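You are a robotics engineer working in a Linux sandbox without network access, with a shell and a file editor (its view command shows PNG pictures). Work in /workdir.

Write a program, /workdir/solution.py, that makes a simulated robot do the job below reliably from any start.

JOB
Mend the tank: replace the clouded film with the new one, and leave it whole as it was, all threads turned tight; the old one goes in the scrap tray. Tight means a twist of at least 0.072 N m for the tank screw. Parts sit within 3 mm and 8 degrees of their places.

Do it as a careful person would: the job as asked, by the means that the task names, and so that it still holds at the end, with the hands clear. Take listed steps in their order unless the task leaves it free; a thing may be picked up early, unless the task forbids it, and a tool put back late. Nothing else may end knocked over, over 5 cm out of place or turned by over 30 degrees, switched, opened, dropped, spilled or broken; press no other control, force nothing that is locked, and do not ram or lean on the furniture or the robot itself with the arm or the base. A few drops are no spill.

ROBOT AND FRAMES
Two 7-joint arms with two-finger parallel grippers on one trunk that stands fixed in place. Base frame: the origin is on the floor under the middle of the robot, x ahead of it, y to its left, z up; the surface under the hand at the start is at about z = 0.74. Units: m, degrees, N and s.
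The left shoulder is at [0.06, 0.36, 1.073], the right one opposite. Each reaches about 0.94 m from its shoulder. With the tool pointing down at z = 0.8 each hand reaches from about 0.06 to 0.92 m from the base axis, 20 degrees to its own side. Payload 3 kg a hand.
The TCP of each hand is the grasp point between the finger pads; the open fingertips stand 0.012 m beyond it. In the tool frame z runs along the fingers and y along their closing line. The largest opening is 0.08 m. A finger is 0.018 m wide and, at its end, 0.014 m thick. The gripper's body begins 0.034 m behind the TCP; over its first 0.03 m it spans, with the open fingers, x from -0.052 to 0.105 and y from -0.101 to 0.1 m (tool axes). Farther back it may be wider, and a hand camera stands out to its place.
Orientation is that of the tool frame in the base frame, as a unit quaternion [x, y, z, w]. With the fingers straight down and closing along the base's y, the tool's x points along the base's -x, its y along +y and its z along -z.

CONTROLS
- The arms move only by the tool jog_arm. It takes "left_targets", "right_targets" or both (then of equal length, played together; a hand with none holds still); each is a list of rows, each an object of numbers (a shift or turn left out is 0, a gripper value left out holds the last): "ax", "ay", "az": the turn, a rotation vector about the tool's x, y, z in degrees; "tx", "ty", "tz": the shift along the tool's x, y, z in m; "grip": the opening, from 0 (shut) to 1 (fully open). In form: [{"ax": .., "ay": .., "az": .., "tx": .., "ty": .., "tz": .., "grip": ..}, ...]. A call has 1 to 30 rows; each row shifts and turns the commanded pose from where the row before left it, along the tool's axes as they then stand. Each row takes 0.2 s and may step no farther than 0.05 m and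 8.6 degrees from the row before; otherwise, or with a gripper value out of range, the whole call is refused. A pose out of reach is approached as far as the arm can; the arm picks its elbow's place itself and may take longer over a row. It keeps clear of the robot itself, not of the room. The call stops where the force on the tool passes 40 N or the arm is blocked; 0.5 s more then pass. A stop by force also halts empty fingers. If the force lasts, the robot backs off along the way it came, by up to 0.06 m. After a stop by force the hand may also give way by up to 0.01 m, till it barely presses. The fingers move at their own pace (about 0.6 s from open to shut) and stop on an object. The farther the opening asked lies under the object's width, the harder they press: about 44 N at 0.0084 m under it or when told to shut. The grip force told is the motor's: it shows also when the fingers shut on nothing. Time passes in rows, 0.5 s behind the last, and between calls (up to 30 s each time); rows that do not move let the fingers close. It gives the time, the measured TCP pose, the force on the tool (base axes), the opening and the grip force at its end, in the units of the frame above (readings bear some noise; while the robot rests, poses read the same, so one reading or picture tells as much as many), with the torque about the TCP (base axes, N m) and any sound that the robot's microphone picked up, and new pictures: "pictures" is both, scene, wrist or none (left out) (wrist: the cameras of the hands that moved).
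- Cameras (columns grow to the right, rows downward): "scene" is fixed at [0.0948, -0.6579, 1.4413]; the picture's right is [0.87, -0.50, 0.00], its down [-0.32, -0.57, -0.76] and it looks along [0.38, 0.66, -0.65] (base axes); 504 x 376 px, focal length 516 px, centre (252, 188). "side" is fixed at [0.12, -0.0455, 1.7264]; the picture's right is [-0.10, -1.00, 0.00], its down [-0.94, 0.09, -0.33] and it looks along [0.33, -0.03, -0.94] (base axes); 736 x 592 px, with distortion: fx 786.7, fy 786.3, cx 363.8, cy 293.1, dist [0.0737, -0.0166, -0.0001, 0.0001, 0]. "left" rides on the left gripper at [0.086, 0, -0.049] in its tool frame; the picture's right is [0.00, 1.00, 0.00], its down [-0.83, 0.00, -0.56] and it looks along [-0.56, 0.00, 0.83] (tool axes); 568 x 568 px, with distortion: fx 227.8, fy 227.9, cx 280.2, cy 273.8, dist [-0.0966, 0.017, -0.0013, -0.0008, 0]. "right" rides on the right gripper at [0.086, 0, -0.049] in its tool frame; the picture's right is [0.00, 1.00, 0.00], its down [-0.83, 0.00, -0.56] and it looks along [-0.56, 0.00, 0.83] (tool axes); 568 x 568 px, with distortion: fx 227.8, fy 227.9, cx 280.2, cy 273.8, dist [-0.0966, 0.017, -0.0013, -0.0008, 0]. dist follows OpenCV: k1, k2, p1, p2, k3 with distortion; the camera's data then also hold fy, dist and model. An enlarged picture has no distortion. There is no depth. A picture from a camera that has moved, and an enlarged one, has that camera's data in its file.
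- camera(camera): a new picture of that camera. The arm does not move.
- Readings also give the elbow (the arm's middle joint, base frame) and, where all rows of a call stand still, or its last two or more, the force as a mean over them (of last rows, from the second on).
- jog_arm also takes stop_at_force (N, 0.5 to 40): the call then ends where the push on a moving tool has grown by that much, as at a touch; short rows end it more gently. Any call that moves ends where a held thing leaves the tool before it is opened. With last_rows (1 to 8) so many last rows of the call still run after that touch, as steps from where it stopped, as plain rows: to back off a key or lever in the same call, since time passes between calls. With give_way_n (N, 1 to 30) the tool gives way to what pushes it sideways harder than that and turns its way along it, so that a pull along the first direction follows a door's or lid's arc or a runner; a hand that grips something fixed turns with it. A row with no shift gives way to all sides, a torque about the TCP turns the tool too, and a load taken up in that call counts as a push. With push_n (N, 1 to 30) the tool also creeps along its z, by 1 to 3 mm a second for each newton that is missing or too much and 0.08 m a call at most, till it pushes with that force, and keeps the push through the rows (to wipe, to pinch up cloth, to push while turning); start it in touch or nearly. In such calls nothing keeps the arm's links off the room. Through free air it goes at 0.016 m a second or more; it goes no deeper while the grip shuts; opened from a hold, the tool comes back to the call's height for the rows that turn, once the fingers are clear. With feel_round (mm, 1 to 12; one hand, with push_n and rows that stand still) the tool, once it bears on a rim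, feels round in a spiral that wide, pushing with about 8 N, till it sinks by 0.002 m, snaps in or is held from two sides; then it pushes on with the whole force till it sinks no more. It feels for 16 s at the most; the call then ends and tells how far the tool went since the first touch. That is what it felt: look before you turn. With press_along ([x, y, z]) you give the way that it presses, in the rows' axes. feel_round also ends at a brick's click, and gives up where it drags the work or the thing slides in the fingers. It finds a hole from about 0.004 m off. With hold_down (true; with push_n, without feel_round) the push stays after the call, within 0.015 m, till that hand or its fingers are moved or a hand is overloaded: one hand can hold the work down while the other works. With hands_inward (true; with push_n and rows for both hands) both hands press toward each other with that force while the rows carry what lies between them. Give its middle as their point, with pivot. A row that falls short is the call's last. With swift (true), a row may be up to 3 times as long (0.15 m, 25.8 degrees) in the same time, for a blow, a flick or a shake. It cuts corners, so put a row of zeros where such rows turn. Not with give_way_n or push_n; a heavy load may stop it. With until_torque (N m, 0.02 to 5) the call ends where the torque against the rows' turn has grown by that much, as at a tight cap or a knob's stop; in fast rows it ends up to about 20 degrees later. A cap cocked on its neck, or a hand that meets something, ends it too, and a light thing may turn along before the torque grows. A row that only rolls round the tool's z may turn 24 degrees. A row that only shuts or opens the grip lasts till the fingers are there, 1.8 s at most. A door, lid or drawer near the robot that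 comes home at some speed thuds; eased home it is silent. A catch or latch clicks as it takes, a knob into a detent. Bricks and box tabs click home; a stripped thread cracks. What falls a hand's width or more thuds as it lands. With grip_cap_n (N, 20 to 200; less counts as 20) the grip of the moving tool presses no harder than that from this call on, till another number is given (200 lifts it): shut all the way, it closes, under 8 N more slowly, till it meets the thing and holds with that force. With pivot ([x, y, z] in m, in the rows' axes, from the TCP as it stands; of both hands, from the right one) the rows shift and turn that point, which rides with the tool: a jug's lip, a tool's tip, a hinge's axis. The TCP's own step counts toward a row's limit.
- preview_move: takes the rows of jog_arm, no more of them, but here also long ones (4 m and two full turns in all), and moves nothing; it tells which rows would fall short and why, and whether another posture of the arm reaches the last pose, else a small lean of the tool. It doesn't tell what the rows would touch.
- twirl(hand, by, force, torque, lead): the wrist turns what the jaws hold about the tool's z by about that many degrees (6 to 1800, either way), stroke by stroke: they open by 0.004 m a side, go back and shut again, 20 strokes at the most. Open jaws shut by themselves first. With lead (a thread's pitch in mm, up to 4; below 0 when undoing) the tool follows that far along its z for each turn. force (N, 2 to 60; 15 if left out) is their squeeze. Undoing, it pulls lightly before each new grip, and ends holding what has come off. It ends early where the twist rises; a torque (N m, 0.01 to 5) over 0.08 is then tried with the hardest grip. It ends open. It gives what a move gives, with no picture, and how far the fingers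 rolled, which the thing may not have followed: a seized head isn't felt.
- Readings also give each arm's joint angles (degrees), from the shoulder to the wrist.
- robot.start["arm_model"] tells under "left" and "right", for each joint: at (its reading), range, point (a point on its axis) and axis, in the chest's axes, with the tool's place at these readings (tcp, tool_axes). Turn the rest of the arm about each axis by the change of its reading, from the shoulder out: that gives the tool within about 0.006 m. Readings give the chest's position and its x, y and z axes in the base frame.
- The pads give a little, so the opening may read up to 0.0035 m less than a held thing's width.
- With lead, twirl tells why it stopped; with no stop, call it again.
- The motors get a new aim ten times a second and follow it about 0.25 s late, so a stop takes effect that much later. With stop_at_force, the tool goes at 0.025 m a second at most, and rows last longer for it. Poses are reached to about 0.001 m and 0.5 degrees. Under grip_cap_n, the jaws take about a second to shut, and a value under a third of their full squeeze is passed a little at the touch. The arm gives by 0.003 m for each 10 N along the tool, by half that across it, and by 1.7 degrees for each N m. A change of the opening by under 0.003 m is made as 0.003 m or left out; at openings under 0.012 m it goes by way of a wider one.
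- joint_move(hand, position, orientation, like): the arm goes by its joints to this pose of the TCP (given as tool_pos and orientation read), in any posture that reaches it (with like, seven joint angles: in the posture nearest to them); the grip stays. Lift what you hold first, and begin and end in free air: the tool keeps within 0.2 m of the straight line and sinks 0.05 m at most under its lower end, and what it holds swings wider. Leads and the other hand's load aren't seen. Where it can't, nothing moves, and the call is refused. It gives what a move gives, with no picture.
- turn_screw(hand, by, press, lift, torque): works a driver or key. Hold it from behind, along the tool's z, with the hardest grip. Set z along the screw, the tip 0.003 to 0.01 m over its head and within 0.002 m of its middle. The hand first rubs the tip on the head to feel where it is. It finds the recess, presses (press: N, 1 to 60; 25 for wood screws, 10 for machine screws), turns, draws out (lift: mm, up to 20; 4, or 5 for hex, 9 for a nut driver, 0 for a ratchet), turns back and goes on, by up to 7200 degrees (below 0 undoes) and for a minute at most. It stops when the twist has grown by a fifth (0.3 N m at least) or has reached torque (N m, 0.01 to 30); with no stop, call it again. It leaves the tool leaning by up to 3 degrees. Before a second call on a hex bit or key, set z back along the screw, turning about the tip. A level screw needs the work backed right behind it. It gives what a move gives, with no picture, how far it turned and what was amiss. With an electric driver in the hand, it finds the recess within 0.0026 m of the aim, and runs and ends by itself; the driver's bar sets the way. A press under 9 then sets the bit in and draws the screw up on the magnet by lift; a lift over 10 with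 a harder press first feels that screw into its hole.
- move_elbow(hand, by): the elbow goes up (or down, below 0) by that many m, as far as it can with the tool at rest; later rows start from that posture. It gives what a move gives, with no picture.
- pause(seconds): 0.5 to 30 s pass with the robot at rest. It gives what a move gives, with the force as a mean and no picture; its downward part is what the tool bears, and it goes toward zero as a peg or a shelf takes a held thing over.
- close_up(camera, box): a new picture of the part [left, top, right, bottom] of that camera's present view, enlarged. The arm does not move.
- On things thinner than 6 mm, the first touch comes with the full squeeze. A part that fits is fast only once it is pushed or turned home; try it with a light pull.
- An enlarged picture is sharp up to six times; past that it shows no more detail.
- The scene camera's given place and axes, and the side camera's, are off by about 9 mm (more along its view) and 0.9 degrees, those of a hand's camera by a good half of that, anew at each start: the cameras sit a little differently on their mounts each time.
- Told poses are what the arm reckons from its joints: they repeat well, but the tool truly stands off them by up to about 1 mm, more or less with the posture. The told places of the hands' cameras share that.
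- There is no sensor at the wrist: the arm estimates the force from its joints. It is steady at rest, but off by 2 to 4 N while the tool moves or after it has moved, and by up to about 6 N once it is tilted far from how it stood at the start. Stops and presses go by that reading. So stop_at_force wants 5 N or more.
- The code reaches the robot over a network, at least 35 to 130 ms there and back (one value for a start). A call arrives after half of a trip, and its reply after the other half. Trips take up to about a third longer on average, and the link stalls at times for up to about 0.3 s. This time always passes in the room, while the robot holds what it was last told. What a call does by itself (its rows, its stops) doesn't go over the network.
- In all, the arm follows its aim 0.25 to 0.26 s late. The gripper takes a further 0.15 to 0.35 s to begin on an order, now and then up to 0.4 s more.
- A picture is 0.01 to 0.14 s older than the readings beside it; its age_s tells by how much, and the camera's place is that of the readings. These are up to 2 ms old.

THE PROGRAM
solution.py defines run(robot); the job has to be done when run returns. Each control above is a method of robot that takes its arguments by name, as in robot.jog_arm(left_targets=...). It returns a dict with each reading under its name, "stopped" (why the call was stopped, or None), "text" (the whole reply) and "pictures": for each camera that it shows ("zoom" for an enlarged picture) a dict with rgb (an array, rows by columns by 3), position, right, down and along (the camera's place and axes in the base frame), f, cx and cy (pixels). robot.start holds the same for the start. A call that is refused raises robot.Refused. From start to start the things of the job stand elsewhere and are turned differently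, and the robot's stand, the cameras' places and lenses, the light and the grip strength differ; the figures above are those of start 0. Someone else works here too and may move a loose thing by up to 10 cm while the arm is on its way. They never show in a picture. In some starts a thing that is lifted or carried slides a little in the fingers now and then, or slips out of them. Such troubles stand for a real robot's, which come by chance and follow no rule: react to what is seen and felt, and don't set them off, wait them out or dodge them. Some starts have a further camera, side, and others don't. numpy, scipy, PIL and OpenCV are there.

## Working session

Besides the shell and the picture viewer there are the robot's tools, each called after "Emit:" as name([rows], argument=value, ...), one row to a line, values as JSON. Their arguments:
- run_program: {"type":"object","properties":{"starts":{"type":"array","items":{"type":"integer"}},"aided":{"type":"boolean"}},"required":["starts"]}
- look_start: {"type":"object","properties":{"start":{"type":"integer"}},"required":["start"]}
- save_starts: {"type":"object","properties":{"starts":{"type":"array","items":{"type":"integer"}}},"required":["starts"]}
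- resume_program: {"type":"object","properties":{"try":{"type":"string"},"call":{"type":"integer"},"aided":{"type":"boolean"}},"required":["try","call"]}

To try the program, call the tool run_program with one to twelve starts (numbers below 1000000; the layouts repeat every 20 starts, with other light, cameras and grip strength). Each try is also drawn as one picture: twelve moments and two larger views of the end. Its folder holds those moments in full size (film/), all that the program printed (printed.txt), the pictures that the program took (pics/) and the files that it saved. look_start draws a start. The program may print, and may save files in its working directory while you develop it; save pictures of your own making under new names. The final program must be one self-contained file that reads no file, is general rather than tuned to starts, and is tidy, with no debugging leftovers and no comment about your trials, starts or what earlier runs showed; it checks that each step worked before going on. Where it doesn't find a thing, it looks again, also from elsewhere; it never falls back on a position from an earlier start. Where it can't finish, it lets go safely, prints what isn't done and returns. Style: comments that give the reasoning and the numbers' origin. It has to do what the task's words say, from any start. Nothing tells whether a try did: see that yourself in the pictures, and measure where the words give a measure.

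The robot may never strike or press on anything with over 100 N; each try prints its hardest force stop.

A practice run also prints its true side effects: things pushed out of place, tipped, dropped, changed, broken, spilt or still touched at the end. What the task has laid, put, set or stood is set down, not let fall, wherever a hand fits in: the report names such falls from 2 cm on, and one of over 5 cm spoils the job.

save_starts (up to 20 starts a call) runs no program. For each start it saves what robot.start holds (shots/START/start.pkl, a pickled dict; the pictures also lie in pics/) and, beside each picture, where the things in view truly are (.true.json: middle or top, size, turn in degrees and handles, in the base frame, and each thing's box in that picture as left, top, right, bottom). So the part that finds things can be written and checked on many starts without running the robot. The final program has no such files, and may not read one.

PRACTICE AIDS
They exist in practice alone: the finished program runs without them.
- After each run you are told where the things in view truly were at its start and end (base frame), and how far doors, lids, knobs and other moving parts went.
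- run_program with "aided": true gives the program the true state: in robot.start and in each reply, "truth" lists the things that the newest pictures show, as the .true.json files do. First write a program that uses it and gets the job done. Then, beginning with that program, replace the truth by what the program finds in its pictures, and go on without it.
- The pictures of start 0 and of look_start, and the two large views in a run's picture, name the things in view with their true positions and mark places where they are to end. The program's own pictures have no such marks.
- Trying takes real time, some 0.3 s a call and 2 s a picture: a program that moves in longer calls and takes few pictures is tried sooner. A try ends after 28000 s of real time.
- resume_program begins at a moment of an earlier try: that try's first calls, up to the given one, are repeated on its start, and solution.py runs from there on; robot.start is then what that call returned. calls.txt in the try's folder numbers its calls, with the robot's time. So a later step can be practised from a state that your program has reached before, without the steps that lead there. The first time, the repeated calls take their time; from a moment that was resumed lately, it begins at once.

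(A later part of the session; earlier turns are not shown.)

```bash
cd /workdir && cat dev/p1_geom.py dev/dbg.py dev/p2_fit.py
```

```text
from itertools import combinations

import cv2
import numpy as np
from scipy.ndimage import gaussian_filter1d
from scipy.optimize import least_squares
from scipy.spatial.transform import Rotation

MM = 0.001

# ---------------------------------------------------------------------------
# Sizes.  Parts were measured in close-ups; the hand's come from its data sheet.
# A part's frame has its origin in the middle of its top face, x along its long
# side and z up.  Poses are 4 x 4 matrices in the base frame.
# ---------------------------------------------------------------------------
TABLE_Z = 0.74
BOARD_Z = TABLE_Z + 9 * MM
HALF_L, HALF_W = 88 * MM, 56 * MM        # body, film frame and ring share this outline
BODY_H, FILM_H, RING_H = 26 * MM, 3 * MM, 8 * MM
BODY_TOP = BOARD_Z + BODY_H
WINDOW = (70 * MM, 38 * MM)
SCREW_XY = [(50 * MM, 47 * MM), (-50 * MM, -47 * MM), (50 * MM, -47 * MM), (-50 * MM, 47 * MM)]  # crosswise
PIN_XY = [(79 * MM, 0.0), (-79 * MM, 0.0)]
HOLE_R, PIN_H = 2.8 * MM, 14 * MM
HEAD_D, HEAD_H, PITCH = 8.5 * MM, 4 * MM, 0.8 * MM
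THREAD = 3.4 * MM                        # a screw rises this far before it comes free
TAB_X, TAB_HALF_W, TAB_T, TAB_TOP = 104 * MM, 13 * MM, 4 * MM, 12.7 * MM
TRAY_HALF, TRAY_H, TRAY_FLOOR = (117.5 * MM, 75 * MM), 22 * MM, 4 * MM
TIP = 12 * MM                            # the fingertips stand this far beyond the TCP
DOWN = np.diag([-1.0, 1.0, -1.0])        # fingers down, closing along the base's y


def pose(p=(0, 0, 0), R=None):
    M = np.eye(4)
    M[:3, 3] = p
    if R is not None:
        M[:3, :3] = R
    return M


def rot(axis, degrees):
    return Rotation.from_euler(axis, degrees, degrees=True).as_matrix()


def nudge(v):
    """The pose of a shift v[:3] (m) and a rotation vector v[3:] (rad)."""
    return pose(v[:3], Rotation.from_rotvec(v[3:]).as_matrix())


def raised(M, dz):
    return pose((0, 0, dz)) @ M


def upright(p, yaw=0.0):
    """The hand's pose with the fingers straight down, turned by `yaw` about the vertical."""
    return pose(p, rot('z', yaw) @ DOWN)


def carry(M, points):
    return np.asarray(points, float) @ M[:3, :3].T + M[:3, 3]


def inv(M):
    return np.linalg.inv(M)


def heading(M):
    """Where the x axis points, in degrees about the vertical."""
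    return np.degrees(np.arctan2(M[1, 0], M[0, 0]))


def tilt(M):
    return np.degrees(np.arccos(np.clip(abs(M[2, 2]), 0, 1)))


def level(M):
    return pose(M[:3, 3], rot('z', heading(M)))


def wrap(degrees, period=360):
    return (degrees + period / 2) % period - period / 2


def angle_between(A, B):
    return np.degrees(Rotation.from_matrix(A[:3, :3].T @ B[:3, :3]).magnitude())


def corners(half_x=HALF_L, half_y=HALF_W, z=0.0):
    return np.array([[half_x, half_y, z], [-half_x, half_y, z], [-half_x, -half_y, z], [half_x, -half_y, z]])


def gap(A, B):
    """How far the corners of a frame-shaped part move between two poses."""
    return np.linalg.norm(carry(A, corners()) - carry(B, corners()), axis=1).max()


HALF_TURN = pose(R=rot('z', 180))        # every part looks and fits the same after it


def facing(M, like):
    """M or M after half a turn, whichever is nearer to `like`."""
    return M if M[:3, 0] @ like[:3, 0] >= 0 else M @ HALF_TURN


# The hand camera in the tool frame, as the data sheet gives it (columns: right, down, along).
CAMERA = pose((0.086, 0, -0.049), np.array([[0, -0.828, -0.5607], [1, 0, 0], [0, -0.5607, 0.828]]))
CAMERA[:3, :3] = Rotation.from_matrix(CAMERA[:3, :3]).as_matrix()


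import pickle, builtins
np.set_printoptions(precision=2, suppress=True, linewidth=250)
_LOG = open('log.txt', 'w'); _N = {'pic': 0, 'call': 0, 't': 0.0, 'truth': None}
def dbg(*a):
    _LOG.write('[%d %.0f] ' % (_N['call'], _N['t']) + ' '.join(str(x) for x in a) + '\n'); _LOG.flush()
def vec(M): return np.r_[M[:3, 3] * 1000, Rotation.from_matrix(M[:3, :3]).as_rotvec(degrees=True)]
def dbg_move(h, rows, options):
    r = h.reply; P = h.pose
    err = np.r_[(P[:3, 3] - h.aim[:3, 3]) * 1000, Rotation.from_matrix(P[:3, :3] @ h.aim[:3, :3].T).as_rotvec(degrees=True)]
    ex = {k: v for k, v in r.items() if not k.startswith(('left', 'right', 'chest')) and k not in ('text', 'pictures', 'truth', 'time_s') and v is not None}
    dbg('  ', h.side[0], len(rows), options or '', 'at', P[:3, 3] * 1000, 'yaw %.0f' % h.yaw(P), 'err', err, 'F', h.reading('wrist_force'), 'M', h.reading('moment'), 'open %.1f/%.0f' % (h.opening * 1000, h.reading('grasp_force')), 'J7', h.reading('joint angles')[6], str(ex)[:200] if ex else '')
def dbg_pic(h, reply):
    _N['pic'] += 1
    tr = reply.get('truth')
    if tr is not None:
        tr = tr['things'] if isinstance(tr, dict) else tr
        L = [(t['name'][:7], t['centre'], t['yaw'], t['tilt']) for t in tr if 'centre' in t and t['name'] in ('film', 'clouded film', 'blue clamp ring', 'tank screw', 'resin tank body')]
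        L = [x for x in L if x not in (_N['truth'] or [])]; _N['truth'] = [(t['name'][:7], t['centre'], t['yaw'], t['tilt']) for t in tr if 'tilt' in t and 'centre' in t]
        if L: dbg('      truth', str(L).replace(' ', '').replace("'", ''))
def dbg_fit(view, part, M, found, share):
    model = part.edges; model.name = part.name.replace(' ', '_')
    dbg('    fit', model.name, 'share %.2f' % share, 'pose', found[:3, 3] * 1000, 'head %.2f tilt %.2f' % (heading(found), tilt(found)), 'moved', vec(inv(M) @ found))
    im = np.ascontiguousarray(view.rgb[:, :, ::-1].astype(np.uint8))
    rows = np.array(model.rows); P = carry(found, rows[:, :3])
    sight = carry(inv(found), view.eye[:3, 3]) - rows[:, :3]
    f1, f2 = (sight * rows[:, 6:9]).sum(1) > 0, (sight * rows[:, 9:12]).sum(1) > 0
    use = ((f1 != f2) if model.hue else (f1 | f2)) & view.shows(P)
    for u in view.project(P[use]): cv2.circle(im, tuple(int(n) for n in np.round(u * 16)), 12, (0, 255, 255), -1, cv2.LINE_AA, 4)
    cv2.imwrite('fit_%03d_%s.jpg' % (_N['call'], model.name), im)
    _FITS.append(dict(index=_N['pic'] - 1, call=_N['call'], model=model.name, M=M, found=found, share=share, mount=view.mount, opening=view.opening)); pickle.dump(_FITS, open('fits.pkl', 'wb'))
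_FITS = []
class Counted:
    def __init__(s, robot): s._r = robot
    def __getattr__(s, k):
        f = getattr(s._r, k)
        if k in ('start', 'Refused'): return f
        def g(**kw):
            out = f(**kw); _N['call'] += 1; _N['t'] = out.get('time_s', _N['t']); return out
        return g
def print(*a):
    dbg('PRINT', *a); builtins.print(*a)


def save(job, tag='state'):
    d = {k: v for k, v in vars(job).items() if k not in ('left', 'right', 'robot')}
    pickle.dump(dict(d, mounts=(job.left.mount, job.right.mount), aims=(job.left.aim, job.right.aim), call=_N['call']), open(tag + '.pkl', 'wb'))


# ---------------------------------------------------------------------------
# Pictures, and fitting a part's edges to them
# ---------------------------------------------------------------------------
class View:
    """A picture from a hand camera; `mount` corrects the camera's told pose."""

    def __init__(self, picture, mount=None, opening=0.08):
        self.rgb = np.asarray(picture['rgb'], np.float32)
        axes = np.column_stack([picture[k] for k in ('right', 'down', 'along')])
        self.told = pose(picture['position'], Rotation.from_matrix(axes).as_matrix())
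        self.tool = self.told @ inv(CAMERA)
        self.mount = np.eye(4) if mount is None else mount
        self.opening = opening
        self.focal = np.array([picture['f'], picture.get('fy', picture['f'])], float)
        self.centre = np.array([picture['cx'], picture['cy']], float)
        self.dist = picture.get('dist')

    @property
    def eye(self):
        return self.told @ self.mount

    def project(self, points):
        q = carry(inv(self.eye), points)
        x, y = (q[..., i] / np.maximum(q[..., 2], 1e-3) for i in (0, 1))
        if self.dist is not None:
            k1, k2, p1, p2, k3 = self.dist
            r2 = np.minimum(x * x + y * y, 4.0)
            g = 1 + r2 * (k1 + r2 * (k2 + r2 * k3))
            x, y = (x * g + 2 * p1 * x * y + p2 * (r2 + 2 * x * x),
                    y * g + p1 * (r2 + 2 * y * y) + 2 * p2 * x * y)
        return np.stack([x, y], -1) * self.focal + self.centre

    def shows(self, points, margin=3):
        """Which points lie in the picture and are not hidden by the hand itself."""
        u = self.project(points)
        size = np.array(self.rgb.shape[1::-1])
        seen = ((u > margin) & (u < size - 1 - margin)).all(-1)
        eye = carry(inv(self.tool), self.eye[:3, 3])
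        ray = carry(inv(self.tool), points) - eye
        seen &= ray[..., 2] > -0.35 * ray[..., 0]          # the gripper's body hides flatter rays
        ray = np.where(np.abs(ray) < 1e-9, 1e-9, ray)
        for side in (-1, 1):                               # each finger as two boxes: pad and shank
            for z0, z1, y0, y1 in ((-0.012, TIP + MM, -MM, 0.016), (-0.04, -0.008, 0.002, 0.03)):
                a = (np.array([-0.011, side * (self.opening / 2 + y0), z0]) - eye) / ray
                b = (np.array([0.011, side * (self.opening / 2 + y1), z1]) - eye) / ray
                enter, leave = np.minimum(a, b).max(-1), np.maximum(a, b).min(-1)
                seen &= (enter > leave) | (enter > 1)
        return seen

    def colours(self, pixels):
        u = np.asarray(pixels, np.float32)
        return cv2.remap(self.rgb, u[..., 0], u[..., 1], cv2.INTER_LINEAR, borderMode=cv2.BORDER_REPLICATE)


def blueness(rgb):
    """Logarithms of channel ratios hardly change between light and shade."""
    r, g, b = np.moveaxis(np.log(rgb + 8), -1, 0)
    return np.minimum(b - r, 2.5 * (b - g))


def greenness(rgb):
    r, g, b = np.moveaxis(np.log(rgb + 8), -1, 0)
    return np.minimum(g - r, g - b)


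def redness(rgb):
    r, g, b = np.moveaxis(np.log(rgb + 8), -1, 0)
    return r - g - np.maximum(g - b, 0)


def orangeness(rgb):
    r, g, b = np.moveaxis(np.log(rgb + 8), -1, 0)
    return np.minimum(r - g, 2 * (g - b))


def darkness(rgb):
    return -np.log(rgb.max(-1) + 8)


class Edges:
    """Points along a part's edges, each with its direction and the normals of its two faces.

    With a `hue`, only the outline counts, and only where that hue lies on its inner side."""

    def __init__(self, name, hue=None):
        self.name, self.hue = name, hue
        self.rows = []

    def line(self, a, b, face1, face2, weight=1.0, keep=None):
        a, b = np.array(a, float), np.array(b, float)
        length = np.linalg.norm(b - a)
        count = max(2, int(length / (2.5 * MM)))
        for s in np.linspace(1.5 * MM, length - 1.5 * MM, count) / length:
            p = a + s * (b - a)
            if keep is None or keep(p):
                self.rows.append([*p, *(b - a) / length, *face1, *face2, weight])

    def rectangle(self, half, z, up=1, inward=False, keep=None):
        c = corners(*half, z)
        for i, out in enumerate(([0, 1, 0], [-1, 0, 0], [0, -1, 0], [1, 0, 0])):
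            self.line(c[i], c[(i + 1) % 4], (0, 0, up), np.array(out) * (-1 if inward else 1), keep=keep)

    def circle(self, xy, radius, z, inward=False, weight=1.0):
        for a in np.linspace(0, 2 * np.pi, 12, endpoint=False):
            out = np.array([np.cos(a), np.sin(a), 0])
            self.rows.append([*(np.array([*xy, z]) + radius * out), -out[1], out[0], 0,
                              0, 0, 1, *(-out if inward else out), weight])


def ring_outline():
    """The blue ring against its background: safe from far off, but a millimetre rough."""
    model = Edges('ring', blueness)
    for z, up in ((0, 1), (1 * MM - RING_H, -1)):          # the shaded foot of its sides shows no blue
        model.rectangle((HALF_L, HALF_W), z, up)
        model.rectangle(WINDOW, z, up, inward=True)
    return model


def frame_edges():
    """The top face of the ring or the body.  Its edges are crisp even in the hand's shadow."""
    model = Edges('frame')
    bevel = 0.15 * MM
    model.rectangle((HALF_L - bevel, HALF_W - bevel), 0)
    model.rectangle(np.add(WINDOW, bevel), 0, inward=True)
    return model


def tray_outline():
    model = Edges('tray', redness)

    def straight(p):
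        return (np.abs(p[:2]) < np.subtract(TRAY_HALF, 15 * MM)).any()
    for z, up in ((0, 1), (-TRAY_H, -1)):
        model.rectangle(TRAY_HALF, z, up, keep=straight)
    return model


def film_edges():
    model = Edges('film')

    def beside_tab(p):
        return abs(p[1]) > TAB_HALF_W + 4 * MM
    model.rectangle((HALF_L, HALF_W), 0, keep=beside_tab)
    model.rectangle(WINDOW, 0, inward=True)
    for xy in SCREW_XY + PIN_XY:
        model.circle(xy, HOLE_R, 0, inward=True)
    for end in (-1, 1):                                    # the top of each tab
        for out in (-1, 1):
            x = end * TAB_X + out * TAB_T / 2
            model.line((x, -TAB_HALF_W, TAB_TOP), (x, TAB_HALF_W, TAB_TOP), (0, 0, 1), (out, 0, 0))
            model.line((end * (HALF_L + 2 * MM), out * TAB_HALF_W, 0), (end * (TAB_X - 2 * MM), out * TAB_HALF_W, 0),
                       (0, 0, 1), (0, out, 0))
    return model


def edge_profiles(view, model, M, reach):
    """Edge strength across each visible model point, out to `reach` (m) on both sides.

    Returns the strengths, their spacing in pixels, how each point's offset changes with
    a nudge of the pose, the points' weights and their pixels per metre."""
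    rows = np.array(model.rows)
    local, along, face1, face2, weight = rows[:, :3], rows[:, 3:6], rows[:, 6:9], rows[:, 9:12], rows[:, 12]
    sight = carry(inv(M), view.eye[:3, 3]) - local
    front1, front2 = (sight * face1).sum(1) > 0, (sight * face2).sum(1) > 0
    use = (front1 != front2) if model.hue else (front1 | front2)
    use &= view.shows(carry(M, local))
    if not use.any():
        return None
    local, along, outward, weight = local[use], along[use], (face1 + face2)[use], weight[use]
    u = view.project(carry(M, local))
    step = 1e-5

    def slope(shift):
        return (view.project(carry(M, local + step * shift)) - u) / step
    tangent = slope(along)
    scale = np.linalg.norm(tangent, axis=1)
    tangent /= scale[:, None]
    normal = tangent[:, ::-1] * [1, -1]
    normal *= np.sign((slope(outward) * normal).sum(1) + 1e-12)[:, None]
    moves = list(np.eye(3)) + [np.cross(axis, local) for axis in np.eye(3)]
    jacobian = np.column_stack([(slope(m) * normal).sum(1) for m in moves])
    spacing = np.maximum(0.5, reach * scale / 40)
    offsets = np.arange(-48, 49)[None, :, None] * spacing[:, None, None]
    line = u[:, None] + offsets * normal[:, None]
    rgb = np.mean([view.colours(line + (k * 0.4 * MM * scale[:, None] * tangent)[:, None]) for k in range(-2, 3)], 0)
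    # The square root evens out the contrast in light and shade; colour counts double,
    # since a grey frame can be as bright as the wood under it.
    root = np.sqrt(rgb + 4)
    grey = root.mean(-1, keepdims=True)
    strength = np.linalg.norm(gaussian_filter1d(grey + 2 * (root - grey), 1.8, axis=1, order=1), axis=-1)
    if model.hue:
        hue = gaussian_filter1d(model.hue(rgb), 1.5, axis=1)
        strength *= np.clip((np.roll(hue, 5, 1) - np.roll(hue, -5, 1)) / 0.25, 0, 1)
    strength = strength[:, 8:-8]
    strength /= strength.max(1, keepdims=True) * 0.5 + strength + 0.06
    return strength, spacing, jacobian, weight, scale


def peaks_of(strength, spacing):
    """The four strongest edges of each profile: offsets in pixels, and strengths."""
    left, mid, right = strength[:, :-2], strength[:, 1:-1], strength[:, 2:]
    height = np.where((mid > left) & (mid >= right) & (mid > 0.2), mid, 0)
    best = np.argsort(-height, 1)[:, :4]
    left, mid, right, height = (np.take_along_axis(a, best, 1) for a in (left, mid, right, height))
    place = best + 1 - strength.shape[1] // 2 + np.clip(0.5 * (right - left) / (2 * mid - left - right + 1e-9), -1, 1)
    return place * spacing[:, None], height


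def fit_edges(views, model, M, reach=4 * MM, slack=(4 * MM, 3.0), flat=False):
    """The pose near M that best lays the model's edges on edges in the pictures.

    `slack` (m, degrees) says how far off M may be; `flat` keeps its height and tilt.
    Returns the pose and the share of the visible points that lie on an edge."""
    prior = np.array([slack[0]] * 3 + [np.radians(slack[1])] * 3)
    if flat:
        prior[2:5] = 1e-6
    random = np.random.default_rng(0)
    share = 0.0
    for search in (reach, max(reach / 3, 1.5 * MM), 1.2 * MM):
        found = [p for p in (edge_profiles(v, model, M, search) for v in views) if p is not None]
        if not found or sum(len(p[0]) for p in found) < 25:
            return M, 0.0
        strength, spacing, jacobian, weight, scale = (np.concatenate(a) for a in zip(*found))
        place, height = peaks_of(strength, spacing)
        J = jacobian * prior
        width = np.maximum(np.maximum(0.8, spacing * 1.2), 0.2 * MM * scale)

        def match(steps, widen):
            miss = (place[None] - (steps @ J.T)[:, :, None]) / (widen * width[None, :, None])
            return height[None] * np.exp(-0.5 * miss ** 2)

        def merit(steps, widen):
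            return match(steps, widen).max(2) @ weight - 0.5 * (steps ** 2).sum(1)

        def polish(step):
            for widen in (2.5, 2, 1.5, 1.5, 1, 1, 1):
                m = match(step[None], widen)[0]
                target = np.take_along_axis(place, m.argmax(1)[:, None], 1)[:, 0]
                w = m.max(1) * weight / width ** 2
                step = np.linalg.solve(J.T @ (J * w[:, None]) + np.eye(6), J.T @ (w * target))
            return step
        # Shadows and the faces' lower edges run beside the true ones, so poses are first
        # drawn from random picks of edge points, and only the best few are polished.
        steps = np.zeros((1, 6))
        if search > 1.2 * MM:
            pick = random.integers(len(J), size=(1500, 7))
            which = (height[pick] ** 2 * random.random((1500, 7, 4)) ** 2).argmax(2)
            A = J[pick] * (height[pick, which] > 0)[..., None] / width[pick][..., None]
            b = place[pick, which] / width[pick]
            At = A.transpose(0, 2, 1)
            drawn = np.linalg.solve(At @ A + np.eye(6), At @ b[..., None])[..., 0]
            steps = np.vstack([steps, drawn[np.argsort(-merit(drawn, 2))[:12]]])
        steps = np.array([polish(s) for s in steps])
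        step = steps[merit(steps, 1).argmax()]
        share = float(np.average(match(step[None], 1)[0].max(1) > 0.2, weights=weight))
        M = M @ nudge(step * prior)
    return M, share


def calibrate(views, ring_poses):
    """The camera's true mount and the ring's pose, from fits made in several hand poses.

    Each fit gives the ring as seen from the camera; the right mount makes them all agree."""
    seen = [inv(v.eye) @ M for v, M in zip(views, ring_poses)]

    def misses(x):
        mount, ring = nudge(x[:6]), ring_poses[0] @ nudge(x[6:])
        apart = [carry(v.told @ mount @ s, corners()) - carry(ring, corners()) for v, s in zip(views, seen)]
        # The mount is off by about 5 mm and 0.5 degrees; told poses by some 0.3 mm.
        return np.r_[np.ravel(apart) / (0.3 * MM), x[:3] / (5 * MM), x[3:6] / np.radians(0.7)]
    result = least_squares(misses, np.zeros(12), x_scale=0.01, loss='soft_l1', f_scale=2.0)
    spread = np.sqrt(np.mean(result.fun[:-6] ** 2)) * 0.3 * MM
    return nudge(result.x[:6]), ring_poses[0] @ nudge(result.x[6:]), spread
```

```bash
cd /workdir && cat dev/p3_find.py dev/p4_hand.py
```

```text
# ---------------------------------------------------------------------------
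# Finding the parts by their colour, roughly, anywhere in a picture
# ---------------------------------------------------------------------------
CELL = 3 * MM


def plan(view, z, centre=(0.5, 0.0), half=(0.4, 0.65)):
    """The picture laid out on the level plane at height z: points, colours, and which are seen."""
    x, y = (c + np.arange(-h, h, CELL) for c, h in zip(centre, half))
    points = np.stack(np.meshgrid(x, y, [z], indexing='ij'), -1)[:, :, 0]
    return points, view.colours(view.project(points)), view.shows(points)


def find_shape(view, hue, ramp, z, half, window=None):
    """Level poses of a coloured rectangle or frame: the best match, if there is a fair one.

    `ramp` runs from surely another colour to surely this one.  The colour must fill the
    shape and end at its edge, which rules out the leaflet's smaller drawings."""
    points, rgb, seen = plan(view, z)
    mask = (np.interp(hue(rgb), ramp, (0, 1)) * seen).astype(np.float32)
    band = 15 * MM
    size = int(np.hypot(half[0] + band, half[1] + band) / CELL) + 1
    grid = np.stack(np.mgrid[-size:size + 1, -size:size + 1], -1) * CELL
    best, found = 0.25, []
    for turn in range(0, 180, 3):
        local = np.abs(grid @ rot('z', turn)[:2, :2])
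        shape = (local < half).all(-1)
        if window:
            shape &= (local > window).any(-1)
        around = (local < np.add(half, band)).all(-1) & ~shape
        kernel = (shape / shape.sum() - around / around.sum()).astype(np.float32)
        score = cv2.filter2D(mask, -1, kernel, borderType=cv2.BORDER_CONSTANT)
        at = np.unravel_index(score.argmax(), score.shape)
        if score[at] > best:
            best, found = score[at], [pose(points[at], rot('z', turn))]
    return found


def find_tabs(view, hue, thresholds, z):
    """Level poses of a film, from pairs of coloured spots as far apart as its tabs; likeliest first."""
    points, rgb, seen = plan(view, z + TAB_TOP / 2)
    value = hue(rgb)
    spots = []
    for threshold in thresholds:           # one tab may lie in the light and one in the shade
        count, labels, stats, _ = cv2.connectedComponentsWithStats(((value > threshold) & seen).astype(np.uint8))
        for label in range(1, count):
            # A tab covers 26 x 18 mm; seen at a slant, its upright hides part of that or adds to it.
            area = stats[label, cv2.CC_STAT_AREA] * CELL ** 2
            if 120 * MM ** 2 < area < 1300 * MM ** 2 and stats[label, 2:4].max() * CELL < 55 * MM:
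                spot = labels == label
                middle = points[spot].mean(0)
                if all(np.linalg.norm(middle - other) > 15 * MM for other, _ in spots):
                    spots.append((middle, area * (np.median(value[spot]) - thresholds[0] + 0.05)))
    pairs = []
    for (a, mass_a), (b, mass_b) in combinations(spots, 2):
        miss = abs(np.linalg.norm(a - b) - 2 * (TAB_X - 4 * MM))
        if miss < 30 * MM:
            M = pose((*(a + b)[:2] / 2, z), rot('z', np.degrees(np.arctan2(*(a - b)[1::-1]))))
            pairs.append((min(mass_a, mass_b) / (miss + 15 * MM), M))
    return [M for _, M in sorted(pairs, key=lambda p: -p[0])][:3]


class Part:
    """How to recognise a part, and how to hold it.

    `spot` gives rough poses from a picture; `grips` are poses of the hand in the part's
    frame, which close on `width` and come down with the fingers `gape` apart."""

    def __init__(self, name, spot, edges, outline=None, grips=(), width=0.0, gape=0.0, thickness=FILM_H):
        self.name, self.spot, self.edges, self.outline = name, spot, edges, outline
        self.grips, self.width, self.gape, self.thickness = grips, width, gape, thickness
        self.points = np.array(edges.rows)[:, :3]

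    def fit(self, view, M, off):
        """The part's pose and the share of its edges found, if M is at most `off` (m) wrong."""
        slack = (0.6 * off, 0.4 * off / MM)                # a turn that moves its ends about as much
        if self.outline and off > 5 * MM:
            M, _ = fit_edges([view], self.outline, M, off, slack)
            off, slack = 3 * MM, (2 * MM, 1.2)
        return fit_edges([view], self.edges, M, off, slack)


# The colour limits lie between the parts' hues and those of the wood and the cloth around them.
BODY = Part('tank body', lambda view: find_shape(view, darkness, (-4.8, -4.3), BODY_TOP, (HALF_L, HALF_W), WINDOW),
            frame_edges())
TRAY = Part('scrap tray', lambda view: find_shape(view, redness, (0.25, 0.45), BOARD_Z + TRAY_H, TRAY_HALF),
            tray_outline())
# The ring is held across the middle of a long side, the fingertips 2.5 mm over its foot.
RING = Part('clamp ring', lambda view: find_shape(view, blueness, (-0.15, 0.25), BODY_TOP, (HALF_L, HALF_W), WINDOW),
            frame_edges(), ring_outline(), [upright((0, 47 * MM, TIP - 5.5 * MM), 180)], 18 * MM, 30 * MM, RING_H)
# The tray is only 14 mm longer than a film, so the old one is held by the sides of a tab.
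OLD_FILM = Part('clouded film', lambda view: find_tabs(view, orangeness, (0.3, 0.37, 0.44, 0.51), BODY_TOP - 10 * MM),
                film_edges(), None, [upright((-100 * MM, 0, TIP + 3.5 * MM), 180)], 2 * TAB_HALF_W, 40 * MM)
# The new one is held by a tab's faces, which sets it square to the hand.  With a gape
# of 12 mm, the inner finger stays 2.5 mm clear of the pin.
NEW_FILM = Part('new film', lambda view: find_tabs(view, greenness, (0.03, 0.1, 0.2), BODY_TOP - 15 * MM),
                film_edges(), None, [upright((TAB_X, 0, TIP + 3 * MM), yaw) for yaw in (-90, 90)], TAB_T, 12 * MM)


# ---------------------------------------------------------------------------
# A hand: moving, gripping and looking
# ---------------------------------------------------------------------------
GOOD_FIT = 0.65                          # true fits find 0.75 to 1 of the edges, false ones under 0.55


class Trouble(Exception):
    """A step could not be finished."""


class Hand:
    """Rows add up on the commanded pose, which the robot doesn't tell: `aim` keeps track of it."""

    def __init__(self, robot, side):
        self.robot, self.side = robot, side
        self.inward = -1 if side == 'left' else 1      # the sign of y toward the other hand
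        self.lens = robot.start['pictures'].get(side)  # the last whole picture, for its lens data
        self.mount = np.eye(4)
        self.reply = robot.start
        self.aim = self.pose

    def reading(self, name):
        return np.array(self.reply[f'{self.side}_{name}'], float)

    @property
    def pose(self):
        return pose(self.reading('tool_pos'), Rotation.from_quat(self.reading('orientation')).as_matrix())

    @property
    def opening(self):
        return float(self.reading('opening'))

    def yaw(self, M):
        """The hand's turn about the vertical, counted the way round that the wrist can go.

        The last joint's range is centred on a turn of about 70 degrees toward the other hand."""
        return 70 * self.inward + wrap(heading(pose(R=M[:3, :3] @ DOWN)) - 70 * self.inward)

    def line(self, start, end, step=0.04, turn=8.0, pivot=(0, 0, 0)):
        """Poses from start to end, at most `step` m and `turn` degrees apart.

        The point `pivot` of the tool frame goes straight."""
        yaws = self.yaw(start), self.yaw(end)
        leans = [rot('z', -y) @ M[:3, :3] for y, M in zip(yaws, (start, end))]
        swing = Rotation.from_matrix(leans[0].T @ leans[1]).as_rotvec()
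        origin, shift = carry(start, pivot), carry(end, pivot) - carry(start, pivot)
        degrees = abs(yaws[1] - yaws[0]) + np.degrees(np.linalg.norm(swing))
        length = np.linalg.norm(shift) + np.radians(degrees) * np.linalg.norm(pivot)
        count = int(max(length / step, degrees / turn) + 0.999) or 1
        turns = [rot('z', yaws[0] + s * (yaws[1] - yaws[0])) @ leans[0] @ Rotation.from_rotvec(s * swing).as_matrix()
                 for s in np.arange(1, count + 1) / count]
        return [pose(origin + (i + 1) / count * shift - R @ pivot, R) for i, R in enumerate(turns)]

    def rows(self, steps):
        """Rows for a list of steps: poses to pass through, and openings (m) to wait for."""
        rows, last = [], self.aim
        for step in steps:
            if np.ndim(step):
                change = inv(last) @ step
                numbers = [*change[:3, 3], *Rotation.from_matrix(change[:3, :3]).as_rotvec(degrees=True)]
                rows.append({k: round(float(n), 7) for k, n in zip(('tx', 'ty', 'tz', 'ax', 'ay', 'az'), numbers)
                             if abs(n) > 1e-7})
                last = step
            else:
                rows.append({'grip': step / 0.08})
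        return rows, last

    def run(self, steps, **options):
        """Play the steps.  Returns whether they ran to their end."""
        for first in range(0, len(steps), 30):
            rows, self.aim = self.rows(steps[first:first + 30])
            self.reply = self.robot.jog_arm(**{f'{self.side}_targets': rows}, **options)
            dbg_move(self, rows, options)  #DBG
            if self.reply['stopped'] or self.off_aim(12 * MM, 4):
                self.aim = self.pose
                return False
        return True

    def off_aim(self, distance, degrees):
        return (np.linalg.norm(self.pose[:3, 3] - self.aim[:3, 3]) > distance
                or angle_between(self.pose, self.aim) > degrees)

    def go(self, *poses, step=0.04, pivot=(0, 0, 0), **options):
        """Move along straight lines through the poses.  Returns whether the hand got there."""
        ends = [self.aim, *poses]
        return self.run([M for a, b in zip(ends, ends[1:]) for M in self.line(a, b, step, pivot=pivot)],
                        **options)

    def fly(self, *poses, **options):
        """A move through free air.  There the hand is where it is told to be, within the joints'
        friction of about 0.5 mm, so each arrival refines the reckoning of the commanded pose."""
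        arrived = self.go(*poses, **options)
        if arrived and self.off_aim(1.5 * MM, 0.7):
            self.aim = self.pose
            arrived = self.go(poses[-1], **options)
        change = inv(self.aim) @ self.pose
        self.aim = self.aim @ nudge(0.3 * np.r_[change[:3, 3], Rotation.from_matrix(change[:3, :3]).as_rotvec()])
        return arrived

    def travel(self, end, height):
        """Up to `height`, across, and down to the end pose."""
        way = [raised(M, max(0.0, height - M[2, 3])) for M in (self.aim, end)]
        if not self.fly(*way, end):
            raise Trouble(f'the {self.side} hand could not get to {np.round(end[:3, 3], 2)}')

    def grip(self, opening):
        self.run([opening])
        return self.opening

    @staticmethod
    def holds(width, opening):
        """Whether shut fingers have a thing of that width; the pads give by about 0.7 mm."""
        return abs(opening - width + 0.7 * MM) < 2 * MM

    def let_go(self, gape):
        """Lower what the fingers may still hold until it rests, open them and rise."""
        if self.reading('grasp_force') > 10 and self.opening > 2 * MM:
            self.go(raised(self.aim, BOARD_Z + TIP - self.aim[2, 3]), step=3 * MM, stop_at_force=7)
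        self.grip(gape)
        self.fly(raised(self.aim, 40 * MM))

    def rest(self, y):
        """Out of the other hand's way, 0.4 m to this hand's side of the work at y."""
        self.travel(upright((0.38, y - 0.4 * self.inward, 1.05)), 0.95)

    def view(self, points=None):
        """A picture from the hand's camera, enlarged to the given points as far as it shows them."""
        self.reply = self.robot.pause(seconds=0.5)     # the picture may be older than the reading
        if points is not None and self.lens:
            whole = View(self.lens, self.mount)
            whole.told = self.pose @ CAMERA
            size = whole.rgb.shape[0] - 1
            u = np.clip(whole.project(points), 0, size)
            half = max(np.ptp(u, axis=0).max() / 2 + 25, 48)       # sharp up to six times
            if half < 0.4 * size:
                middle = np.clip((u.min(0) + u.max(0)) / 2, half, size - half)
                box = [int(n) for n in (*(middle - half), *(middle + half))]
                reply = self.robot.close_up(camera=self.side, box=box)
                dbg_pic(self, reply)  #DBG
                return View(reply['pictures']['zoom'], self.mount, self.opening)
        reply = self.robot.camera(camera=self.side)
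        dbg_pic(self, reply)  #DBG
        self.lens = reply['pictures'][self.side]
        return View(self.lens, self.mount, self.opening)

    def see(self, part, M, off=5 * MM):
        """The pose of a part that should be within `off` of M, or None if it isn't seen there."""
        view = self.view(carry(M, part.points))
        found, share = part.fit(view, M, off)
        dbg_fit(view, part, M, found, share)  #DBG
        return found if share > GOOD_FIT else None
```

```bash
cd /workdir && cat dev/p5_job.py
```

```text
# ---------------------------------------------------------------------------
# The job
# ---------------------------------------------------------------------------
STROKE = (-180, 20)                      # the left hand's yaw at the two ends of a stroke on a screw
MID_STROKE = -80
SCREW_GAPE = 15 * MM                     # the fingers' opening between strokes
CLEAR_Z = BODY_TOP + PIN_H + 4 * MM      # a part carried with its foot this high clears the pins and tabs
RING_UP = FILM_H + RING_H                # the ring's top face over the body's
PROOF_TORQUE = 0.1                       # N m: the 0.072 asked for, and a margin for the reading's noise
ATTEMPTS = 6


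class Job:
    def __init__(self, robot):
        self.left, self.right = Hand(robot, 'left'), Hand(robot, 'right')
        self.tank = None                 # the body's top face, as last seen
        self.ring = None                 # the ring while it is off the tank
        self.head_z = {}                 # the TCP's height when it touches each screw's head, screwed home

    # -- finding -------------------------------------------------------------
    def find_tank(self):
        hand = self.left
        self.right.rest(0.0)
        for x, y in ((0.42, 0.3), (0.42, 0.12), (0.55, 0.3)):
            hand.travel(upright((x, y, 1.06)), 1.06)
            for M in RING.spot(hand.view()):
                self.tank = facing(M, pose(R=rot('z', 90)))
                return
        raise Trouble('no tank is in sight')

    def calibrate(self, hand):
        """Find the camera's true mount by looking at the ring from six sides, 0.14 m off."""
        s = hand.inward
        ring = raised(self.tank, RING_UP)
        views, poses = [], []
        for R in (rot('z', -20 * s), rot('z', 60 * s), rot('z', 130 * s), rot('z', 90 * s) @ rot('y', 18),
                  rot('x', 20 * s), rot('y', -15)):
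            hand.fly(pose(ring[:3, 3] - R @ DOWN @ (0, 0, 0.14), R @ DOWN))
            view = hand.view(carry(ring, corners(HALF_L + 0.01, HALF_W + 0.01)))
            M, share = RING.fit(view, ring, 20 * MM)
            dbg_fit(view, RING, ring, M, share)  #DBG
            if share > GOOD_FIT:
                views.append(view)
                poses.append(M)
        if len(views) < 4:
            raise Trouble(f'the {hand.side} camera does not show the clamp ring clearly')
        hand.mount, ring, spread = calibrate(views, poses)
        self.tank = raised(level(ring), -RING_UP)
        dbg('CAL', hand.side, len(views), 'mount', vec(hand.mount), 'ring', vec(ring), 'spread %.2f' % (spread * 1000))  #DBG

    def search(self, hand, part, near):
        """Look for a part from several places around the point `near`."""
        for shift in ((0, 0, 0), (-0.08, -0.08 * hand.inward, 0.06), (-0.08, 0.08 * hand.inward, 0.06)):
            hand.travel(upright(np.array([*near[:2], 0.97]) + shift), 0.95)
            for rough in part.spot(hand.view()):
                view = hand.view(carry(rough, corners(0.125, 0.085)))
                for lean in ((0, 0), (12, 0), (-12, 0), (0, 8), (0, -8)):
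                    M, share = part.fit(view, rough @ pose(R=rot('xy', lean)), 14 * MM)
                    dbg_fit(view, part, rough, M, share)  #DBG
                    if share > GOOD_FIT + 0.1:
                        return M
        raise Trouble(f'the {part.name} is nowhere in sight')

    def locate(self, hand, part, M):
        """The pose of a part that should be at M: as seen from here, or else after a search."""
        found = hand.see(part, M)
        return facing(self.search(hand, part, M[:3, 3]), M) if found is None else found

    # -- moving parts --------------------------------------------------------
    def awkwardness(self, hand, G):
        """How ill a hand pose suits the arm and the room; each term is 1 where it starts to matter."""
        roll = abs(hand.yaw(G) - 70 * hand.inward) / 160
        reach = (np.linalg.norm(G[:2, 3] - (0.06, -0.36 * hand.inward)) - 0.74) / 0.03
        gripper = carry(G, [(0.105, 0, -0.05), (0, 0.1, -0.05), (0, -0.1, -0.05)])
        leaflet = (gripper[:, 0].max() - self.tank[0, 3] - 0.11) / 0.02
        beside = (np.abs(carry(inv(self.tank), G[:3, 3])[:2]) - (HALF_L, HALF_W)).max()
        tank = (0.04 - beside) / 0.005 if G[2, 3] < self.tank[2, 3] + TIP else 0
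        return roll ** 2 + max(reach, 0) + max(leaflet, 0) + max(tank, 0)

    def choose_grip(self, hand, part, M, rank):
        """The part's pose (of its two) and the grip: the easiest, or the next one after it."""
        choices = [(P, grip) for P in (M, M @ HALF_TURN) for grip in part.grips]
        if part is OLD_FILM:
            # The tab on the right, or in the tray the far one, away from the screwdriver.
            choices.sort(key=lambda c: (c[0] @ c[1])[:2, 3] @ (-3, 1))
        else:
            choices.sort(key=lambda c: self.awkwardness(hand, c[0] @ c[1]))
        dbg('GRIPS', [(round(hand.yaw(P @ g)), round(self.awkwardness(hand, P @ g), 2)) for P, g in choices])  #DBG
        return choices[rank % 2]

    def pick_up(self, hand, part, M, grip):
        """Take a part that lies at M, and lift it clear.  Returns its pose in the hand."""
        hand.grip(part.gape)
        hand.travel(raised(M @ grip, 25 * MM), CLEAR_Z + 50 * MM)
        M = hand.see(part, M)
        if M is None:
            raise Trouble(f'the {part.name} is no longer where it was')
        G = (level(M) if tilt(M) < 1 else M) @ grip
        hand.fly(G @ pose((0, 0, -14 * MM)))
        if not hand.go(G, step=4 * MM, stop_at_force=8):
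            raise Trouble(f'the fingers met something on their way to the {part.name}')
        if not hand.holds(part.width, hand.grip(0)):
            raise Trouble(f'the fingers missed the {part.name}')
        foot = carry(M, corners(z=-part.thickness))[:, 2].min()
        self.hold_on(hand, part, hand.go(raised(G, max(CLEAR_Z - foot, 5 * MM)), step=4 * MM))
        return self.in_hand(hand, part, inv(grip))

    @staticmethod
    def hold_on(hand, part, moved):
        if not moved or hand.opening < part.width - 2.7 * MM:
            raise Trouble(f'the {part.name} slipped or was held back')

    @staticmethod
    def in_hand(hand, part, held):
        """The part's pose in the hand, which was `held` before it could slide."""
        for off in (5 * MM, 15 * MM):
            M = hand.see(part, hand.pose @ held, off)
            if M is not None:
                dbg('HELD', part.name, vec(inv(held) @ inv(hand.pose) @ M))  #DBG
                return inv(hand.pose) @ M
        raise Trouble(f'the {part.name} is not seen in the hand')

    def put_down(self, hand, part, held, goal):
        """Carry the part over the goal, see how it sits in the fingers now, and lower it.

        If it comes to rest too high, as on a pin, it is lifted and tried a little to the side."""
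        height = CLEAR_Z + part.thickness - goal[2, 3]
        self.hold_on(hand, part, hand.fly(raised(goal, height) @ inv(held), step=0.025, pivot=held[:3, 3]))
        for shift in ((0, 0, 0), (0, 0, 0), (0, 1, 0), (0, -1, 0), (1, 0, 0), (-1, 0, 0)):
            held = self.in_hand(hand, part, held)
            down = goal @ pose(np.multiply(shift, 0.8 * MM)) @ inv(held)
            self.hold_on(hand, part, hand.fly(raised(down, min(height, 20 * MM)), step=0.015))
            dbg('AIM', part.name, vec(inv(goal) @ hand.pose @ held))  #DBG
            landed = hand.go(raised(down, -0.5 * MM), step=2 * MM, stop_at_force=8)
            M = hand.see(part, hand.pose @ held)
            dbg('LANDED', part.name, landed, None if M is None else vec(inv(goal) @ M))  #DBG
            if M is not None and carry(M, corners())[:, 2].max() < goal[2, 3] + 4 * MM:
                hand.grip(part.gape)
                hand.fly(raised(hand.aim, 25 * MM))
                return
            self.hold_on(hand, part, hand.go(raised(down, height), step=4 * MM))
        raise Trouble(f'the {part.name} does not go down')

    def move(self, hand, part, M, find_goal, is_home):
        """Move a part that lies at M.  `find_goal` gives its goal for the chosen grip."""
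        for attempt in range(ATTEMPTS):
            try:
                M, grip = self.choose_grip(hand, part, M, attempt // 3)
                goal = find_goal(grip)
                held = self.pick_up(hand, part, M, grip)
                self.put_down(hand, part, held, goal)
                M = goal
            except Trouble as trouble:
                print(f'{trouble}; looking again')
                hand.let_go(part.gape)
            M = self.locate(hand, part, M)
            if is_home(M):
                return M
        raise Trouble(f'the {part.name} did not get to its place')

    def measure_tank(self, part, height, hand_pose):
        """See the tank from where the hand will hold the next part, so that the arm's errors cancel."""
        hand = self.left
        M = raised(self.tank, height)
        for _ in range(3):
            hand.travel(raised(M @ hand_pose, 25 * MM), CLEAR_Z + 50 * MM)
            found = hand.see(part, M)
            if found is not None:
                self.tank = raised(level(found), -height)
                return
            M = level(facing(self.search(hand, part, M[:3, 3]), M))
        raise Trouble(f'the {part.name} is not seen from close by')

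    def sits(self, M, height):
        seat = raised(self.tank, height)
        dbg('SITS', vec(inv(seat) @ facing(M, seat)))  #DBG
        return gap(facing(M, seat), seat) < 3 * MM

    # -- screws --------------------------------------------------------------
    def over_screw(self, i):
        """Bring the left hand over a screw.  Returns the point of the ring's top face under its head."""
        hand = self.left
        ring = raised(self.tank, RING_UP)
        for _ in range(3):
            above = upright(carry(ring, (*SCREW_XY[i], TIP + 25 * MM)), MID_STROKE)
            hand.travel(above, above[2, 3])
            found = hand.see(RING, ring)
            if found is not None:
                self.tank = raised(level(found), -RING_UP)
                return carry(found, (*SCREW_XY[i], 0))
            ring = facing(self.search(hand, RING, ring[:3, 3]), ring)
        raise Trouble('the clamp ring is not seen from close by')

    def touch_head(self, spot, rise):
        """The TCP's height with the shut fingers on a screw's head, which stands about `rise` proud."""
        hand = self.left
        top = upright(spot + (0, 0, TIP + HEAD_H + rise), MID_STROKE)
        above = raised(top, 6 * MM)
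        # Aiming 2.5 mm too low makes the arm give way with about 8 N.
        hand.run(hand.line(hand.aim, above) + [0.0] + hand.line(above, raised(top, -2.5 * MM), step=2 * MM))
        z = hand.pose[2, 3]
        hand.run(hand.line(hand.aim, above) + [SCREW_GAPE])
        return z

    def rise(self, i, spot, expected):
        """How far a screw stands above where it was when home, to about 0.2 mm."""
        rise = self.touch_head(spot, expected) - self.head_z[i]
        dbg('RISE', i, '%.2f (expected %.2f)' % (rise * 1000, expected * 1000))  #DBG
        return rise

    def at_head(self, i, spot, yaw):
        """The hand's pose around a screw's head, the fingertips 1.2 mm over the ring."""
        return upright((*spot[:2], self.head_z[i] - HEAD_H + 1.2 * MM), yaw)

    def regrip(self, low):
        """Steps that let go of a head, roll back clear of the ring, and take the head again at `low`."""
        hand = self.left
        high = raised(low, 6 * MM)
        here = upright(high[:3, 3], hand.yaw(hand.aim))
        return ([SCREW_GAPE] + hand.line(hand.aim, here) + hand.line(here, high, turn=24)
                + hand.line(high, low, step=3 * MM) + [0.0])

    def leave_screw(self):
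        hand = self.left
        here = upright(hand.aim[:3, 3] + (0, 0, 14 * MM), hand.yaw(hand.aim))
        hand.run([SCREW_GAPE] + hand.line(hand.aim, here) + hand.line(here, upright(here[:3, 3], MID_STROKE), turn=24))

    def turn_screw(self, i, spot, turns):
        """Turn a screw by its head, stroke by stroke; above 0 drives it in."""
        hand = self.left
        start, end = STROKE if turns < 0 else STROKE[::-1]
        count = int(360 * abs(turns) / abs(end - start) + 0.99)
        low, turned = (self.at_head(i, spot, yaw) for yaw in (start, start - 360 * turns / count))
        for _ in range(count):
            if not hand.run(self.regrip(low) + hand.line(low, turned, turn=20)) or not hand.holds(HEAD_D, hand.opening):
                raise Trouble('the fingers lost the screw')
        self.leave_screw()

    def undo_screw(self, i):
        spot = self.over_screw(i)
        if i not in self.head_z:
            self.head_z[i] = self.touch_head(spot, 0)
            dbg('HEAD', i, 'z', self.head_z[i], 'vs vision %.2f' % ((self.head_z[i] - spot[2] - TIP - HEAD_H) * 1000))  #DBG
            rise = 0
        else:
            rise = self.rise(i, spot, THREAD / 2)
        # A free screw rises no more, so the turning is proved by touch just short of that.
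        if rise < 2.5 * MM:
            self.turn_screw(i, spot, -(3.1 * MM - rise) / PITCH)
            rise = self.rise(i, spot, 3.1 * MM)
        if rise < 2.5 * MM:
            raise Trouble('a screw does not come loose')
        self.turn_screw(i, spot, -max(THREAD - rise, 0) / PITCH - 0.7)

    def start_screw(self, i):
        """Drive a screw in to about 0.6 mm short of home, so that the ring can still settle."""
        spot = self.over_screw(i)
        rise = self.rise(i, spot, THREAD)
        if rise < -1.5 * MM:
            raise Trouble('a screw is missing')
        if rise > 1.5 * MM:
            self.turn_screw(i, spot, min(rise - 0.5 * MM, 2.65 * MM) / PITCH)
            if self.rise(i, spot, 1 * MM) > 1.5 * MM:
                raise Trouble('a screw does not take its thread')

    def tighten_screw(self, i):
        """Turn a screw home, and on until the pads slip, which takes some 0.15 N m."""
        hand = self.left
        spot = self.over_screw(i)
        self.turn_screw(i, spot, max(self.rise(i, spot, 0.5 * MM), 0) / PITCH + 0.4)
        if abs(self.rise(i, spot, 0)) > 0.5 * MM:
            raise Trouble('a screw is not home')
        # Another 200 degrees cover the touch's error; then a slow roll proves the twist.
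        start, middle, end = (self.at_head(i, spot, yaw) for yaw in (STROKE[1], STROKE[0] + 60, STROKE[0]))
        if not hand.run(self.regrip(start) + hand.line(start, end, turn=20) + self.regrip(middle)):
            raise Trouble('the fingers lost the screw')
        gave_way = hand.run(hand.line(middle, end, turn=4), until_torque=PROOF_TORQUE)
        dbg('TORQUE', i, 'no' if gave_way else 'reached', 'after %.1f' % (hand.yaw(middle) - hand.yaw(hand.pose)))  #DBG
        if gave_way or not hand.holds(HEAD_D, hand.opening):
            raise Trouble('a screw is not tight yet')
        self.leave_screw()

    def each_screw(self, step):
        for i in range(len(SCREW_XY)):
            for attempt in range(ATTEMPTS):
                try:
                    step(i)
                    break
                except Trouble as trouble:
                    self.leave_screw()
                    if attempt == ATTEMPTS - 1:
                        raise
                    print(f'{trouble}; trying again')

    # -- the steps -----------------------------------------------------------
    def get_ready(self):
        self.find_tank()
        self.left.rest(self.tank[1, 3])
        self.calibrate(self.right)
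        self.right.rest(self.tank[1, 3])
        self.calibrate(self.left)

    def undo_screws(self):
        self.each_screw(self.undo_screw)

    def park_ring(self):
        spot = self.tank @ pose((-0.02, 0.145, 0))
        spot[2, 3] = BOARD_Z + RING_H
        self.ring = self.move(self.left, RING, raised(self.tank, RING_UP), lambda grip: spot,
                              lambda M: gap(facing(M, spot), spot) < 15 * MM)

    def scrap_old_film(self):
        hand = self.right
        self.left.rest(self.tank[1, 3])
        tray = self.tank @ pose((-0.2, 0.03, 0))

        def find_goal(grip):
            nonlocal tray
            tray = level(facing(self.search(hand, TRAY, tray[:3, 3]), HALF_TURN))
            return tray @ pose((3 * MM, 0, TRAY_FLOOR + FILM_H - TRAY_H))

        def is_home(M):
            find_goal(None)
            inside = carry(inv(tray) @ M, corners(TAB_X, HALF_W))
            return (np.abs(inside[:, :2]) < TRAY_HALF).all() and inside[:, 2].max() < -8 * MM
        self.move(hand, OLD_FILM, raised(self.tank, FILM_H), find_goal, is_home)
        hand.rest(self.tank[1, 3])

    def fit_new_film(self):
        hand = self.left

        def find_goal(grip):
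            hand.grip(NEW_FILM.gape)
            self.measure_tank(BODY, 0, raised(grip, FILM_H))
            return raised(self.tank, FILM_H)
        film = self.search(hand, NEW_FILM, self.tank[:3, 3] + (-0.05, 0.22, 0))
        self.move(hand, NEW_FILM, film, find_goal, lambda M: self.sits(M, FILM_H))

    def refit_ring(self):
        def find_goal(grip):
            self.measure_tank(NEW_FILM, FILM_H, raised(grip, RING_H))
            return raised(self.tank, RING_UP)
        self.move(self.left, RING, self.ring, find_goal, lambda M: self.sits(M, RING_UP))

    def start_screws(self):
        self.each_screw(self.start_screw)

    def tighten_screws(self):
        self.each_screw(self.tighten_screw)

    def clear_hands(self):
        for hand in (self.left, self.right):
            if hand.reading('grasp_force') > 10:
                hand.let_go(hand.opening + 8 * MM)
            hand.rest(0.0 if self.tank is None else self.tank[1, 3])


def run(robot):
    robot = Counted(robot)  #DBG
    job = Job(robot)
    steps = [(job.get_ready, 'find the tank'), (job.undo_screws, 'undo the screws'),
             (job.park_ring, 'take the clamp ring off'), (job.scrap_old_film, 'put the clouded film in the tray'),
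             (job.fit_new_film, 'fit the new film'), (job.refit_ring, 'put the clamp ring back'),
             (job.start_screws, 'drive the screws in'), (job.tighten_screws, 'tighten the screws')]
    for i, (step, _) in enumerate(steps):
        dbg('STEP', _); save(job, step.__name__)  #DBG
        try:
            step()
        except (Trouble, robot.Refused) as trouble:
            print(f'Stopped: {trouble}. Not done: {", ".join(name for _, name in steps[i:])}.')
            break
    else:
        print('The tank is mended.')
    try:
        job.clear_hands()
    except (Trouble, robot.Refused) as trouble:
        print(f'The hands may not be clear: {trouble}.')
```

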